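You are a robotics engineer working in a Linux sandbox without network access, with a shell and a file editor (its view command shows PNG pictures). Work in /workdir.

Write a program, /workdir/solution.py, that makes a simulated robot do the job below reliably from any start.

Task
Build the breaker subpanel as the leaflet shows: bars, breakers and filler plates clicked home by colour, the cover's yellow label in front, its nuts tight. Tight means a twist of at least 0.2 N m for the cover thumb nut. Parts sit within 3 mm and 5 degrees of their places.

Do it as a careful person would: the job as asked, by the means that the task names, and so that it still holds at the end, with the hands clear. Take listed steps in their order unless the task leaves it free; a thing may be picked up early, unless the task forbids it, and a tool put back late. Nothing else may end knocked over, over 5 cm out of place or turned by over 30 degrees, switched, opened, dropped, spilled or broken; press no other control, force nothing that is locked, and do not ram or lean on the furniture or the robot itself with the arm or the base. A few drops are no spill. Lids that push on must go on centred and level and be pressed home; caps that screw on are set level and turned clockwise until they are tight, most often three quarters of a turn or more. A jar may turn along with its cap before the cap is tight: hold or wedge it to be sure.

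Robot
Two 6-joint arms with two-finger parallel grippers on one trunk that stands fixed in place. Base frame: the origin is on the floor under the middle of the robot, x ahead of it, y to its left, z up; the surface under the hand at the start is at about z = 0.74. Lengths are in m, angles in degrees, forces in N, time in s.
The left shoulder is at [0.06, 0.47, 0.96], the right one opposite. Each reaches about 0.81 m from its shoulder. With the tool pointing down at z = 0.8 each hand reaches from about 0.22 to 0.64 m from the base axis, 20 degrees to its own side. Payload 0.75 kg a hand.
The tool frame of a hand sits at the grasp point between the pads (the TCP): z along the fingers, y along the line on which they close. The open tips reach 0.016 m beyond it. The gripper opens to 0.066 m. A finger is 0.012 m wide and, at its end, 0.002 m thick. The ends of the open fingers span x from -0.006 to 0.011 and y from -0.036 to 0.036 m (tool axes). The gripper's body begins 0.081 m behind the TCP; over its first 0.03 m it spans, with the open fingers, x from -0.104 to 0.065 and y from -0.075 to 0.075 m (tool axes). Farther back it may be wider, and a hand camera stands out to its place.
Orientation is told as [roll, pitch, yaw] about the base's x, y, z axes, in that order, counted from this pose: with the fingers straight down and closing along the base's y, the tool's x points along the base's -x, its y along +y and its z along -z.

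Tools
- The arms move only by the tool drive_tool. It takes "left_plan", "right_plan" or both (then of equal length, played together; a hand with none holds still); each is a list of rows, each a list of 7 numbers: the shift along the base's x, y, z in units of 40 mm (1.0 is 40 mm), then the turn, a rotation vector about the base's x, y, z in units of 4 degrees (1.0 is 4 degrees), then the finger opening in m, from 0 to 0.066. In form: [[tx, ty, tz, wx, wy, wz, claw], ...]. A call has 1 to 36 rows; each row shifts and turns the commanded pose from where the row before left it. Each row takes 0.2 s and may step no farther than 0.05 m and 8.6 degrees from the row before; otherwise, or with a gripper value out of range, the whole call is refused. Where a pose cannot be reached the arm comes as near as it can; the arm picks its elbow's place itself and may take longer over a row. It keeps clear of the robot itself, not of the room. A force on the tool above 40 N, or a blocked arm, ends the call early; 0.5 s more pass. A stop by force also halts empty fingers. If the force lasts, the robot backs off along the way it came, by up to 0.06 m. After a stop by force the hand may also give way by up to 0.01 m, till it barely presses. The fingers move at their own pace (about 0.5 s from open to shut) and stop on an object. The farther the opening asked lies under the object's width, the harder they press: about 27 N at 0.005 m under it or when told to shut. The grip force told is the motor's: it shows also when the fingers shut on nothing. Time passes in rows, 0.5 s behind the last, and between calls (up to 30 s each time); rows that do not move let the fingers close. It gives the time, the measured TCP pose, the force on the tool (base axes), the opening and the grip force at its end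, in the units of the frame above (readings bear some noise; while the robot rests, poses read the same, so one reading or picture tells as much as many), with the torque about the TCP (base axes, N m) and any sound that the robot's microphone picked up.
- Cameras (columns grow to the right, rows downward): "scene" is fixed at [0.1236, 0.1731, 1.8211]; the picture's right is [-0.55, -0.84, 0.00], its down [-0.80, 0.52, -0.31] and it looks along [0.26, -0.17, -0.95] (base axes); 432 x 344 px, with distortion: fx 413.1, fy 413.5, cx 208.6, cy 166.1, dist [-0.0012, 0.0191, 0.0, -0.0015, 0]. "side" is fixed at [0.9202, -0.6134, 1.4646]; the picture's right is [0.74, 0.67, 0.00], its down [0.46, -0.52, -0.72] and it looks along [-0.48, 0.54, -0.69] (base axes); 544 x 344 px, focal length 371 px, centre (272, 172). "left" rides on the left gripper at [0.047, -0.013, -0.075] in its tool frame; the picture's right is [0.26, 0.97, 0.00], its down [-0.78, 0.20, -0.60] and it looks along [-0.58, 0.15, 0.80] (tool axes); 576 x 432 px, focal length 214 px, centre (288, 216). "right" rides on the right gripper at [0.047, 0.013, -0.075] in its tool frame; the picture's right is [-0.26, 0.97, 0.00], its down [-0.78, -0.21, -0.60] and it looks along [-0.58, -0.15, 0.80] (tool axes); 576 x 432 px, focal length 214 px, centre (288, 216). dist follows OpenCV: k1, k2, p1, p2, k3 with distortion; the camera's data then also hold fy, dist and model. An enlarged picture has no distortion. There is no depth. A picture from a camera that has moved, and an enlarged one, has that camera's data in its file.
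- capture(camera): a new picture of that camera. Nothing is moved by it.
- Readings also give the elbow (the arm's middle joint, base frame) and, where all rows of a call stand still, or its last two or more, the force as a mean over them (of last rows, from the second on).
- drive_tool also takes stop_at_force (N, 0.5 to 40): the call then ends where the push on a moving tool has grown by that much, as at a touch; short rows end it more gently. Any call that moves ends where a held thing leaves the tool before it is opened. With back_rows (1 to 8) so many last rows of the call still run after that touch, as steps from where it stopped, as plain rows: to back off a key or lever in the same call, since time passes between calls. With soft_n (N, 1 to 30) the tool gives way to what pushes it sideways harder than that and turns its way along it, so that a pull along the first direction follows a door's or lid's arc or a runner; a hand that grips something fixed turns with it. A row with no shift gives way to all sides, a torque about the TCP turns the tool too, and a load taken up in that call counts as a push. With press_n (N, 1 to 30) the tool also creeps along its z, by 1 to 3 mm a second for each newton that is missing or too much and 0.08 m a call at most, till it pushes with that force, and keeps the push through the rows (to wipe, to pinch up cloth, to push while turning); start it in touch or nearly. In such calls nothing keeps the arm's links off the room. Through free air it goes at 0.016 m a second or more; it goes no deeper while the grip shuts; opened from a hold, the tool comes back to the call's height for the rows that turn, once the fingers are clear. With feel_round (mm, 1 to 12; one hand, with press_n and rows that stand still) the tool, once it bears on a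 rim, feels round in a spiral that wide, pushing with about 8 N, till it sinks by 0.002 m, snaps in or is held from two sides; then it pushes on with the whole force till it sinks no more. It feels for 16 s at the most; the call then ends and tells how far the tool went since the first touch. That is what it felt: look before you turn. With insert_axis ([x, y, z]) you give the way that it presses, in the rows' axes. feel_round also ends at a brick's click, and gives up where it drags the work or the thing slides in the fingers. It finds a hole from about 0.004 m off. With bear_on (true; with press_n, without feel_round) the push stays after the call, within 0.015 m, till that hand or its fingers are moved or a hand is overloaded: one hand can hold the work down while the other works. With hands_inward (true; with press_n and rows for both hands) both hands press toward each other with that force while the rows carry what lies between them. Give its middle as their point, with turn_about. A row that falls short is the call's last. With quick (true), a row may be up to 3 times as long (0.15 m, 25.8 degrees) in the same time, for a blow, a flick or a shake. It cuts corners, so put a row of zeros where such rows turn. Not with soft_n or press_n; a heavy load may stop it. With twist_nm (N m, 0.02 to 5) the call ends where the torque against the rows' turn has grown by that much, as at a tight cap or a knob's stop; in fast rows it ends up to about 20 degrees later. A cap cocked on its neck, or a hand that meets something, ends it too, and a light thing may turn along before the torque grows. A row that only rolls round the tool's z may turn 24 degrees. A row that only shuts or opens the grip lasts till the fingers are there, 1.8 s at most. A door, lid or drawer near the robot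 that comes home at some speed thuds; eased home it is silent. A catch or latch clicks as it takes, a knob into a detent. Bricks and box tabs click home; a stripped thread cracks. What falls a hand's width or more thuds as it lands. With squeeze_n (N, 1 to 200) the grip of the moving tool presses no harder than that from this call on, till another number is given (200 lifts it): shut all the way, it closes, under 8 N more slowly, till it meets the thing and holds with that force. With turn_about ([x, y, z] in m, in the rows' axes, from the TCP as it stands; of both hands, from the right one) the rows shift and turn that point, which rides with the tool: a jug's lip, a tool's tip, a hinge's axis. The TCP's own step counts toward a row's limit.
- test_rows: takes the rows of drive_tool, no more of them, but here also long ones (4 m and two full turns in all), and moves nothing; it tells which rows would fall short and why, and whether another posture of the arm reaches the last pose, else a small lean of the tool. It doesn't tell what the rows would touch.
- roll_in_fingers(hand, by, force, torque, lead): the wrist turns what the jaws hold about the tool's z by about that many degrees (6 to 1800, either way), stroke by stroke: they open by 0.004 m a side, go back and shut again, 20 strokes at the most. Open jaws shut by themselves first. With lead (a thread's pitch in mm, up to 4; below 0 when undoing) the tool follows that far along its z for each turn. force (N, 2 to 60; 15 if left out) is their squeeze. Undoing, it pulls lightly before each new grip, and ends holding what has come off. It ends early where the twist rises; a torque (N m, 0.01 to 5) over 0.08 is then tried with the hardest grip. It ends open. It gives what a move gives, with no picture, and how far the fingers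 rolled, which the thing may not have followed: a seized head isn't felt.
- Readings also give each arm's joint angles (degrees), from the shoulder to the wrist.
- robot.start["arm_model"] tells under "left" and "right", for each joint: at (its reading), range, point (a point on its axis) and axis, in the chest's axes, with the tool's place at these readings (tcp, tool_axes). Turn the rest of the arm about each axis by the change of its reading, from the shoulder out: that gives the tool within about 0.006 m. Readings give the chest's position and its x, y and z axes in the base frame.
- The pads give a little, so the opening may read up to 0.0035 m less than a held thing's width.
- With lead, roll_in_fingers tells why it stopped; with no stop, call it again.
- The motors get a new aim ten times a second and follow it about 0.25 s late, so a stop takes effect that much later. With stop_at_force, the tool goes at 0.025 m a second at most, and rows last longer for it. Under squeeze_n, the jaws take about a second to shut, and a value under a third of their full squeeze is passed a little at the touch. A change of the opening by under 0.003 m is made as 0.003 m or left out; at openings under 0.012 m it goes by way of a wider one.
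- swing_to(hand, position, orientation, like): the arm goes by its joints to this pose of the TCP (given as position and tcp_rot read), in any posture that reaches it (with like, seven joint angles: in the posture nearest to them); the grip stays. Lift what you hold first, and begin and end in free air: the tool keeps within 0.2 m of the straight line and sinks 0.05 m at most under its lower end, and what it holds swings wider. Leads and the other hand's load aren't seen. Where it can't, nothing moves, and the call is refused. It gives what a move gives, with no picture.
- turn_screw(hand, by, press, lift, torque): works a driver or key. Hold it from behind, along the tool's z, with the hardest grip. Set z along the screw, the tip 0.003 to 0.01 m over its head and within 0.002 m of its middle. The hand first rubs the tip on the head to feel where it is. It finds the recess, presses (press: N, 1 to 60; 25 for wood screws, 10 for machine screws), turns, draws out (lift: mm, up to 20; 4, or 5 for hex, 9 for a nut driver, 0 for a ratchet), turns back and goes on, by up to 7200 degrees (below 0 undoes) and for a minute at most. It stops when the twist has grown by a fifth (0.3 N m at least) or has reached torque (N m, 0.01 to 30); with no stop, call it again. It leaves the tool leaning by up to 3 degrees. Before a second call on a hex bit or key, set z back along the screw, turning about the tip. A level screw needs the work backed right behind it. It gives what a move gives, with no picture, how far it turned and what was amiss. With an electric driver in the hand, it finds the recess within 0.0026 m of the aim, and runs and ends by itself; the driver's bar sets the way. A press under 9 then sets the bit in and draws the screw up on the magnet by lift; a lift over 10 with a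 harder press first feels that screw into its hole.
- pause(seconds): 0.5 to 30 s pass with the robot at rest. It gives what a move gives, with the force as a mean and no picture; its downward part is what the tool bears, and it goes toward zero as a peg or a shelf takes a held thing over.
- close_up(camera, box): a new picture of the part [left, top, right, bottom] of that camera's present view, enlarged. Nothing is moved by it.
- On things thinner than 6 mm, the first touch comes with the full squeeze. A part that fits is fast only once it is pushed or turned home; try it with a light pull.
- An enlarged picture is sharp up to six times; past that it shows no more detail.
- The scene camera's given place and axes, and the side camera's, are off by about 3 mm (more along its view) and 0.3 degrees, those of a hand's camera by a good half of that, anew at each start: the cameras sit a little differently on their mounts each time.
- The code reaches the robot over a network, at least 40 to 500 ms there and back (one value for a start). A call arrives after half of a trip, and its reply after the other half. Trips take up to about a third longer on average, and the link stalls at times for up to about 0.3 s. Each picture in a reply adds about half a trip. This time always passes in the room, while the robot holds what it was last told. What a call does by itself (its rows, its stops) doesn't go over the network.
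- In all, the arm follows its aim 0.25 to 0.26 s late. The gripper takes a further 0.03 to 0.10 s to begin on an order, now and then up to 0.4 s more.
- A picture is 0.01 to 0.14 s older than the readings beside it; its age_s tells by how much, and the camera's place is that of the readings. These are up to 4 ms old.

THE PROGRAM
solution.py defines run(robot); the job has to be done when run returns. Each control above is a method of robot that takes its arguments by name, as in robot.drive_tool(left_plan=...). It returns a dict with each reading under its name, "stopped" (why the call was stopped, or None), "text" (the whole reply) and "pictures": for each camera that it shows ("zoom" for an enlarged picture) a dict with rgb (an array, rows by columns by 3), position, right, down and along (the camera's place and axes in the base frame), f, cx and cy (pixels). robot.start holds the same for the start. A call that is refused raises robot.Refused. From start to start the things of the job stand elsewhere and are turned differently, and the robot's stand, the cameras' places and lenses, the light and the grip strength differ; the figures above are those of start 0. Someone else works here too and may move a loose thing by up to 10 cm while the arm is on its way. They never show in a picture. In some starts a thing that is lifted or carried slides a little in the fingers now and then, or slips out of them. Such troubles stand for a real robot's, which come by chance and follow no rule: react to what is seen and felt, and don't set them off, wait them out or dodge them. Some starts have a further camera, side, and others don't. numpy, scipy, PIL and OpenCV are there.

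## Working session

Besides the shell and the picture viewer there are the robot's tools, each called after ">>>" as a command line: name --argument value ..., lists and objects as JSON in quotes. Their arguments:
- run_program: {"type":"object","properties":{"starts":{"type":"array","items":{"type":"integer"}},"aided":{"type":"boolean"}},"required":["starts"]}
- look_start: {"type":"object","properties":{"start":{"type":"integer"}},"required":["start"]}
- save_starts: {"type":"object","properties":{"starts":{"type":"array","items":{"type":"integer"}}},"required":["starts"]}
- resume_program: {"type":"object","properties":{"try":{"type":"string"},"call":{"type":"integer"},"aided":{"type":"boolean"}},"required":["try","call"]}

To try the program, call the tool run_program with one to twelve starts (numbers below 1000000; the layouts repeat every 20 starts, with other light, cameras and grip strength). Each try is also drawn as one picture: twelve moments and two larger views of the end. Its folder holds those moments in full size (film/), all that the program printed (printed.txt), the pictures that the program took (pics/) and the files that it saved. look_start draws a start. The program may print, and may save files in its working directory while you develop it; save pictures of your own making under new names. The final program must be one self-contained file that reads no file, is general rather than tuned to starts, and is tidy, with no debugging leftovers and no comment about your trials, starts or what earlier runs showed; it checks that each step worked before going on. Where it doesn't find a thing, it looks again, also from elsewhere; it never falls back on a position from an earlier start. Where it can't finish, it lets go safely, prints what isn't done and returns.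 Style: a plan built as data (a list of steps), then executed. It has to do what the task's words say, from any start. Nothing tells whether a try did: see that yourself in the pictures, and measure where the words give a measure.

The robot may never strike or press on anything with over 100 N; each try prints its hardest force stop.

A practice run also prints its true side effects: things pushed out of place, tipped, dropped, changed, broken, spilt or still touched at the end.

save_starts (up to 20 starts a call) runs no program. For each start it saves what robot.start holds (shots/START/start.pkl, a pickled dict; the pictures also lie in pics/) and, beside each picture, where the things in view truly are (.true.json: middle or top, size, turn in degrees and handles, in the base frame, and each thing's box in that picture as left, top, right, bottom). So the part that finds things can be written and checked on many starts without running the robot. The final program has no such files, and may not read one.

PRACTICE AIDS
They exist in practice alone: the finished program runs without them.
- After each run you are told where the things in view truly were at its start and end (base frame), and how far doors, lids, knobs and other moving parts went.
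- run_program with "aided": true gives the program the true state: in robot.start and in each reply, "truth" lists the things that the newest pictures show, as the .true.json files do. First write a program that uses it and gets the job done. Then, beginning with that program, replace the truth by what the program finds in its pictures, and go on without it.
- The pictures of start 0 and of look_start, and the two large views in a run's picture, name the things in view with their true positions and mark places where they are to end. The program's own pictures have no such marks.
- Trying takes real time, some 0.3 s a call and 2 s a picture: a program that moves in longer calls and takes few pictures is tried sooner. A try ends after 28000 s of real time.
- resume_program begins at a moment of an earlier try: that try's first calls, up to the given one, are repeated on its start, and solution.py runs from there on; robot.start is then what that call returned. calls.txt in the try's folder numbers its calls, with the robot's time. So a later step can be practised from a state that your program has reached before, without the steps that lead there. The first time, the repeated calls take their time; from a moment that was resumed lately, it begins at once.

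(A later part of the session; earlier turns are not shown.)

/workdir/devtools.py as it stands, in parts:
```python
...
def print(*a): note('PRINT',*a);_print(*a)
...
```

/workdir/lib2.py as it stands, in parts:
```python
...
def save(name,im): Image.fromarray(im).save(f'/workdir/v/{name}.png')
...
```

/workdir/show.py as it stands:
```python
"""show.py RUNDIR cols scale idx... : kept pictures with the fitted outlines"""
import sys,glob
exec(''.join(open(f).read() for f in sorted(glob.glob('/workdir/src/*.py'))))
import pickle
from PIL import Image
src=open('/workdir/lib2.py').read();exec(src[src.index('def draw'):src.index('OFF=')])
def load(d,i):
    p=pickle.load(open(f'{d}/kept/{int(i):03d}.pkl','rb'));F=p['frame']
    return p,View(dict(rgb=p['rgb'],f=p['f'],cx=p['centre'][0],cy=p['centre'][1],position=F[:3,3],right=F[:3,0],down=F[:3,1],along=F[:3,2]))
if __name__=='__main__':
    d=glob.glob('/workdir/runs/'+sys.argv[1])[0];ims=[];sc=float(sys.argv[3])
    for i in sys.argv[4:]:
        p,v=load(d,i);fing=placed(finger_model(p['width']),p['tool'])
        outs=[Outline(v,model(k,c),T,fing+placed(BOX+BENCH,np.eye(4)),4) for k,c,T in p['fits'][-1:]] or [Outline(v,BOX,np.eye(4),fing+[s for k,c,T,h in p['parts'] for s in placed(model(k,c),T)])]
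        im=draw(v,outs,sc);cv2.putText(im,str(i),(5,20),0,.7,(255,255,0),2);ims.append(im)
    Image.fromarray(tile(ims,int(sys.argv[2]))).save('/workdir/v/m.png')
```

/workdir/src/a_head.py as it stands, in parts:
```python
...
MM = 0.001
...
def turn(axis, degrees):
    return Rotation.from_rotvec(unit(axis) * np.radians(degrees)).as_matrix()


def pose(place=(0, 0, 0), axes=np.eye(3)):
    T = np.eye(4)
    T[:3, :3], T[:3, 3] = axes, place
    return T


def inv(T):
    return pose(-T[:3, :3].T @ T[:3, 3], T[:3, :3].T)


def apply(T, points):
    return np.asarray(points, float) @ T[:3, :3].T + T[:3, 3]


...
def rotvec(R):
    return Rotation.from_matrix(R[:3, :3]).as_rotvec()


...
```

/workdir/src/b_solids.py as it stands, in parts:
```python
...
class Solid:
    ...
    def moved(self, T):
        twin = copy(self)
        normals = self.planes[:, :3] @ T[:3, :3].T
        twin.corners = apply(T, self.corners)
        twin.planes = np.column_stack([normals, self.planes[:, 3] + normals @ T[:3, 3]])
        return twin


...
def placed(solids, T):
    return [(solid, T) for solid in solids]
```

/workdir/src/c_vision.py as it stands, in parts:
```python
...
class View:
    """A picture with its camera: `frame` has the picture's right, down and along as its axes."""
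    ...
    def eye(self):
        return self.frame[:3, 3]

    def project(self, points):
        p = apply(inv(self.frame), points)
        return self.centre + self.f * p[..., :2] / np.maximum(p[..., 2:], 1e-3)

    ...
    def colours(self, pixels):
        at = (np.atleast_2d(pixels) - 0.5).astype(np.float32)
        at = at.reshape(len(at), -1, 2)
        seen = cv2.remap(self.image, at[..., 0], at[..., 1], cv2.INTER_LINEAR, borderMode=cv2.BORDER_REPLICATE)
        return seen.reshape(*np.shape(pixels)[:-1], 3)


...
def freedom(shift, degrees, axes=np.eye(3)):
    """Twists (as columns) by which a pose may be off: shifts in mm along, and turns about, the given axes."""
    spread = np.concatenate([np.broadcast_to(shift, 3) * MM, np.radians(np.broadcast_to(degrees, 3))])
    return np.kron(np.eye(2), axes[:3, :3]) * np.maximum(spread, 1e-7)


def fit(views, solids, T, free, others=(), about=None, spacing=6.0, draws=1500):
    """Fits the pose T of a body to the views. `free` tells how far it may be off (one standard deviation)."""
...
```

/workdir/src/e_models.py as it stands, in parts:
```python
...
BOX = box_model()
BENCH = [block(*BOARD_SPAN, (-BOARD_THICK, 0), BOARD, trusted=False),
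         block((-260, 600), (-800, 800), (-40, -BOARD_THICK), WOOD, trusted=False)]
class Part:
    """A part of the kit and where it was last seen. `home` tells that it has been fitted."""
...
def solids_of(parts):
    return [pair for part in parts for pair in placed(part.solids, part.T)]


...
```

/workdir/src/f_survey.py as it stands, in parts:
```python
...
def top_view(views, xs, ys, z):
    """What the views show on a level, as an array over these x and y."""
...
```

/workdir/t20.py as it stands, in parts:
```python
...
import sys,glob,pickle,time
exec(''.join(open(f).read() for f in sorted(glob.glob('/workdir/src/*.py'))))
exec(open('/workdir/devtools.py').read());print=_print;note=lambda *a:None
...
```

View /workdir/v/m.png

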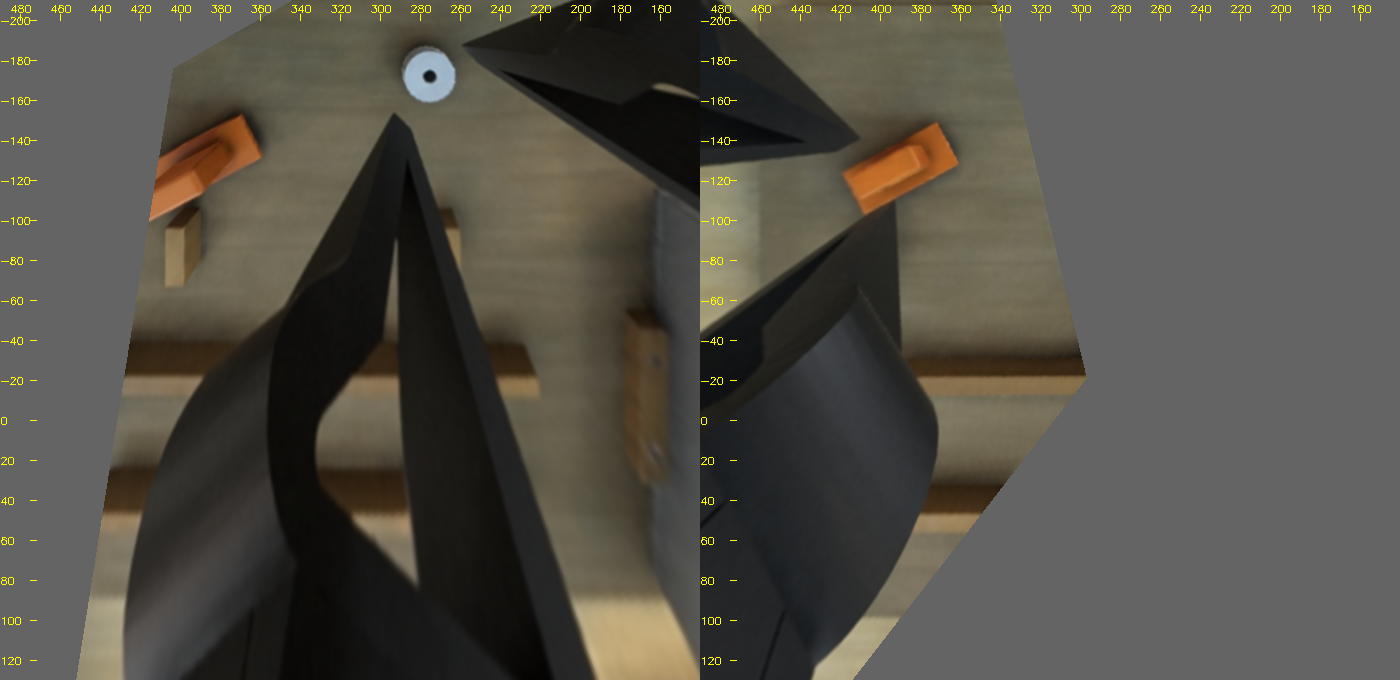

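View /workdir/v/m2.png

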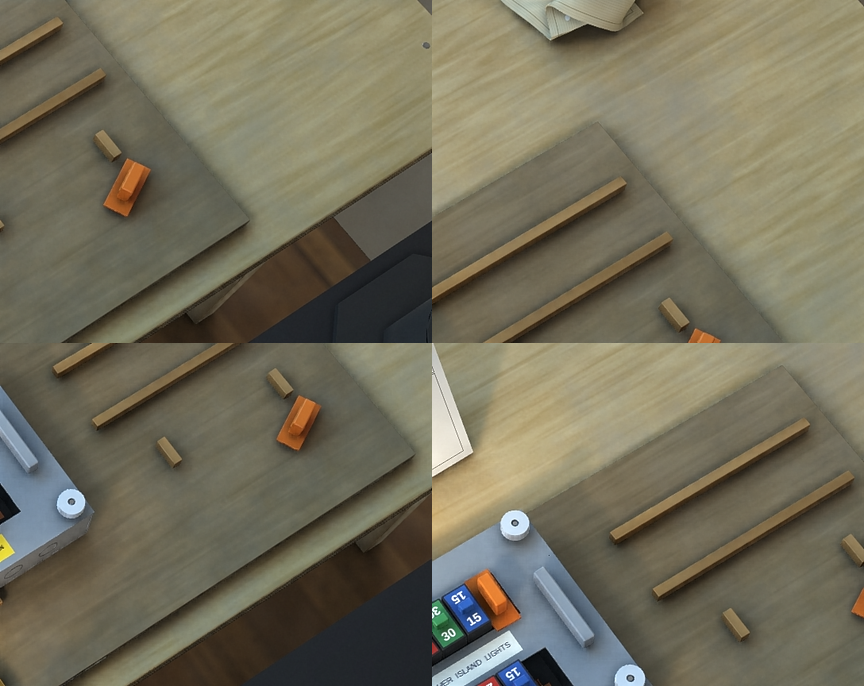

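```bash
cd /workdir; cat > t24.py <<'E'
import sys,glob,pickle,json
exec(''.join(open(f).read() for f in sorted(glob.glob('/workdir/src/*.py'))))
from PIL import Image
def tilesof(d,K):
    fs=sorted(glob.glob(d+'/pics/*zoom.png'),key=lambda f:int(f.split('/')[-1].split('_')[0]))[-10:]
    return [View(dict(rgb=np.array(Image.open(f).convert('RGB')),**json.load(open(f[:-3]+'json'))),inv(K)) for f in fs]
out=[]
for d,K in (('runs/022_start0',pose((.487,.007,.752),turn(Z,1))),('runs/022_start5',pose((.54,-.045,.752)))):
    vs=tilesof(d,K)
    parts=[Part(k,c,T) for k,c,T,h in pickle.load(open(d+'/parts.pkl','rb')) if h and k in('breaker','main','cover')]
    solids=BOX+[s.moved(T) for s,T in solids_of(parts)]
    f=fit(vs[2:8],solids,np.eye(4),freedom([8,8,3],[.3,.3,1.5]),placed(BENCH,np.eye(4)));f=fit(vs[2:8],solids,f.T,freedom(2,.3),placed(BENCH,np.eye(4)));print(f.share,f.T[:3,3],np.degrees(rotvec(f.T)))
    for v in vs: v.frame=inv(f.T)@v.frame
    xs=np.arange(-.25,.17,.0008);ys=np.arange(-.52,.45,.0008)
    im=top_view(vs,xs,ys,0.012).astype(np.uint8).copy()
    for x in range(-240,170,20): cv2.putText(im,str(x),(0,int((x+250)*1.25)+4),0,.35,(255,255,0));cv2.line(im,(30,int((x+250)*1.25)),(1300,int((x+250)*1.25)),(255,255,0)) if x%100==0 else 0
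    for y in range(-500,450,50): cv2.putText(im,str(y),(int((y+520)*1.25)-10,12),0,.35,(255,255,0));cv2.line(im,(int((y+520)*1.25),14),(int((y+520)*1.25),600),(255,255,0)) if y%100==0 else 0
    out.append(im)
Image.fromarray(np.vstack(out)).save('v/m.png')
E
python3 t24.py
```

```text
0.7524609283304869 [-0.00225172 -0.0006466   0.00459835] [ 0.09927088  0.57985349 -0.47891777]
0.7639535827941129 [0.00232678 0.00119195 0.00851867] [-0.59770521  0.06435956  0.81805599]
```

View /workdir/v/m.png

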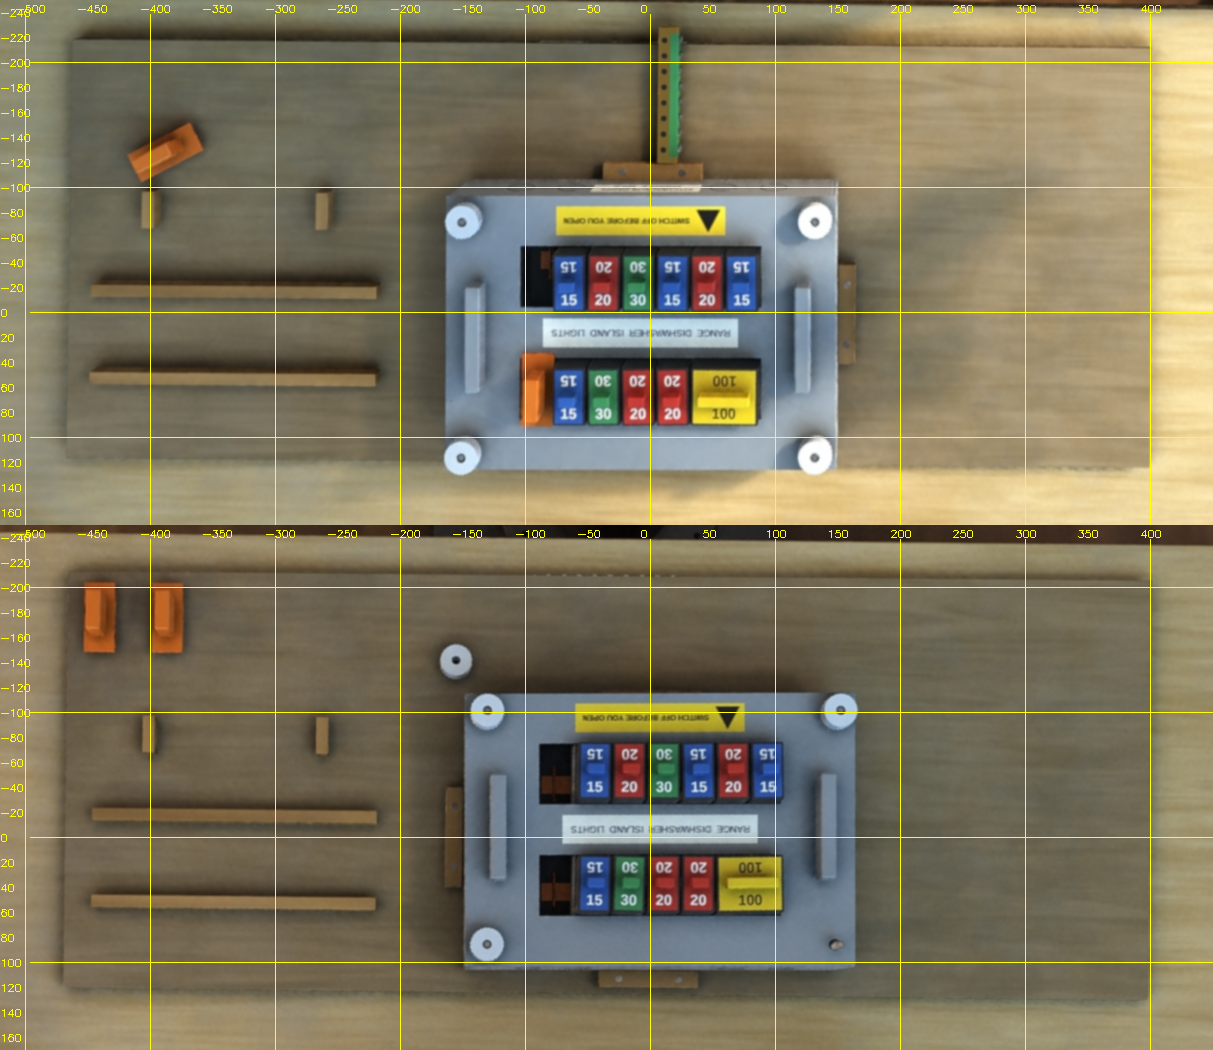

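```bash
cd /workdir
grep -n "pic \|^HOP\|^sight\|in hand" runs/022_start1/log.txt | head -14 | cut -c1-100; python3 show.py '022_start1' 2 1.2 3 4 5 6
```

```text
3:HOP white bar L cost 27 left w 16.3 lean 0 53 [-160.7   95.5    6.0] [-173.8   80.0    3.6] t 3.6
5:   [pic 0 t 42]
7:   [pic 1 t 46]
9:   [pic 2 t 51]
11:   [pic 3 t 58]
12:sight white bar share 0.54 n 62 like 0.71 [-0.4 -0.1 -0.8] [ 0.1 -0.1 -0.1]
19:   [pic 4 t 69]
20:in hand share 0.40 n 35 [ 0.6 -0.5  3.0] [ 1.4 -1.5  2.3] at [-173.7   80.8   23.4] [28.9 27.2 89
22:in hand share 0.42 n 35 [-0.3 -0.8  3.5] [ 2.0 -3.4  3.5] at [-174.7   80.5   24.0] [27.6 25.5 91
26:   [pic 5 t 76]
27:sight white bar share 0.36 n 56 like 0.61 [10.2 -1.5  1.8] [ 0.0 -0.2 -0.5]
30:HOP white bar U cost 13 left w 12.3 lean 30 30 [-164.8   78.5    1.8] [  0.0 121.0  26.0] t 78.5
32:   [pic 6 t 84]
33:sight white bar share 0.32 n 67 like 0.56 [ 4.8  2.3 -0.2] [-0.0 -0.1 -2.5]
```

View /workdir/v/m.png

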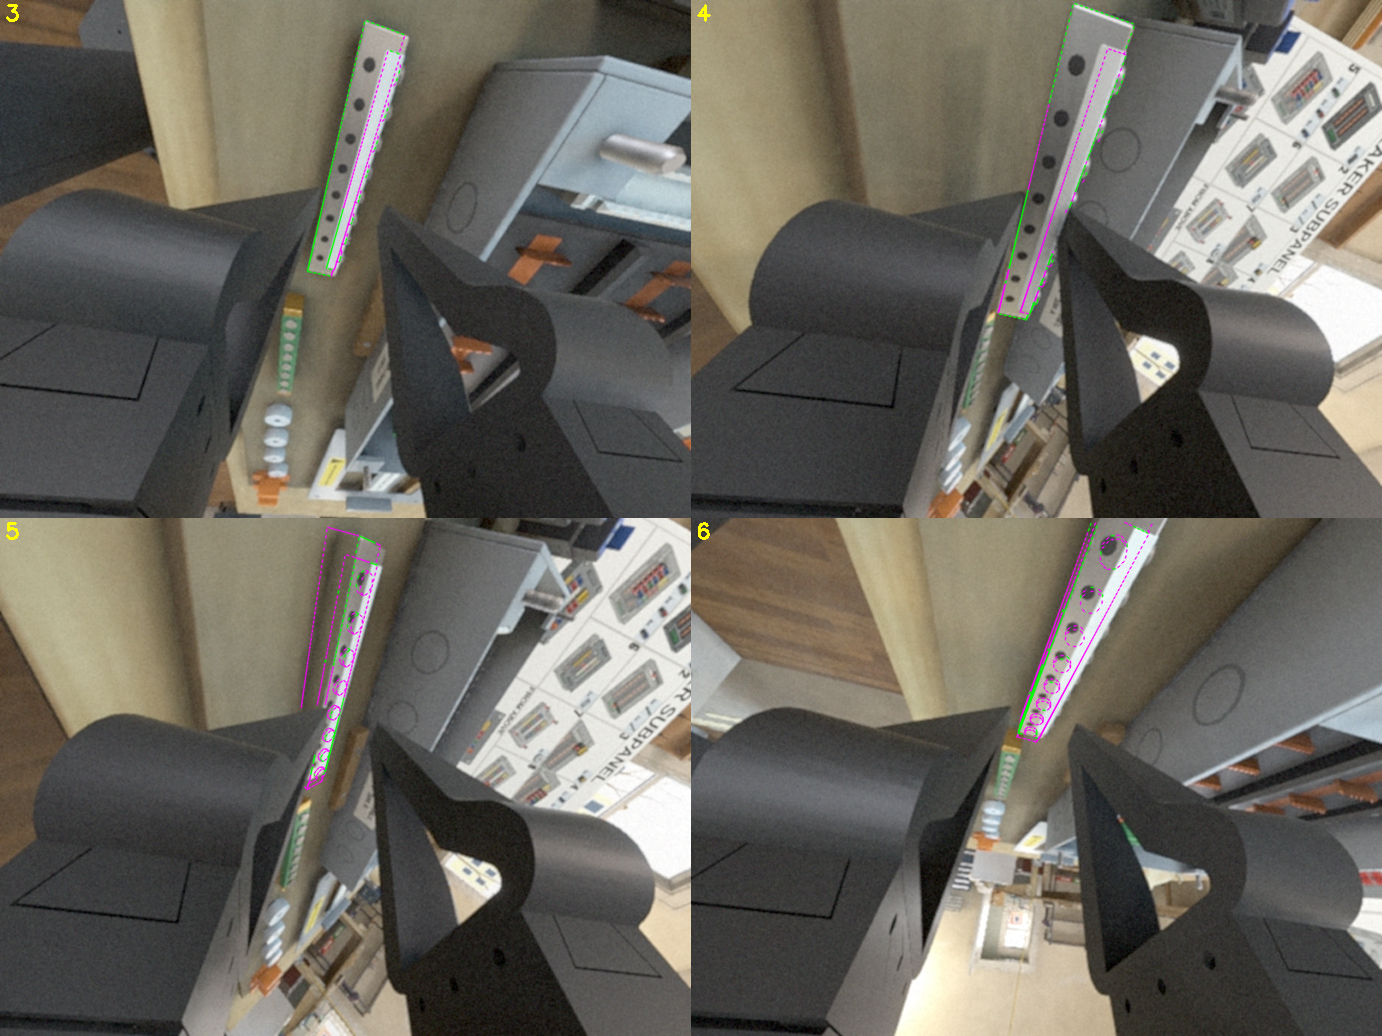

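```bash
cd /workdir; cat > t25.py <<'E'
import sys,glob,pickle,json
exec(open('show.py').read().split("if __name__")[0])
ims=[]
for d,i in (('runs/022_start1',3),('runs/022_start0',7),('runs/022_start5',3)):
    p,v=load(d,i);k,c,T=p['fits'][-1];print(k,c,T[2,:3])
    s=np.sign(T[2,1]);xs=np.arange(-60,60,.1)*MM;zs=np.arange(20,-4,-.1)*MM
    pts=apply(T,np.stack(np.broadcast_arrays(xs[None],s*6*MM,zs[:,None]),-1))
    im=v.colours(v.project(pts)).astype(np.uint8).copy()
    for x in range(-60,60,10): cv2.putText(im,str(x),((x+60)*10-8,236),0,.4,(255,255,0));cv2.line(im,((x+60)*10,205),((x+60)*10,222),(255,255,0))
    for z in range(0,20,2): cv2.putText(im,str(z),(0,(20-z)*10+4),0,.4,(255,255,0));cv2.line(im,(20,(20-z)*10),(60,(20-z)*10),(255,255,0));cv2.line(im,(590,(20-z)*10),(610,(20-z)*10),(255,0,0))
    ims.append(im)
Image.fromarray(np.vstack(ims)).save('v/m.png')
E
python3 t25.py
```

```text
bar white [0.00129762 0.99999818 0.00139817]
bar green [0.00525194 0.54614556 0.83767383]
bar white [-2.04749481e-05  9.99999867e-01  5.14951416e-04]
```

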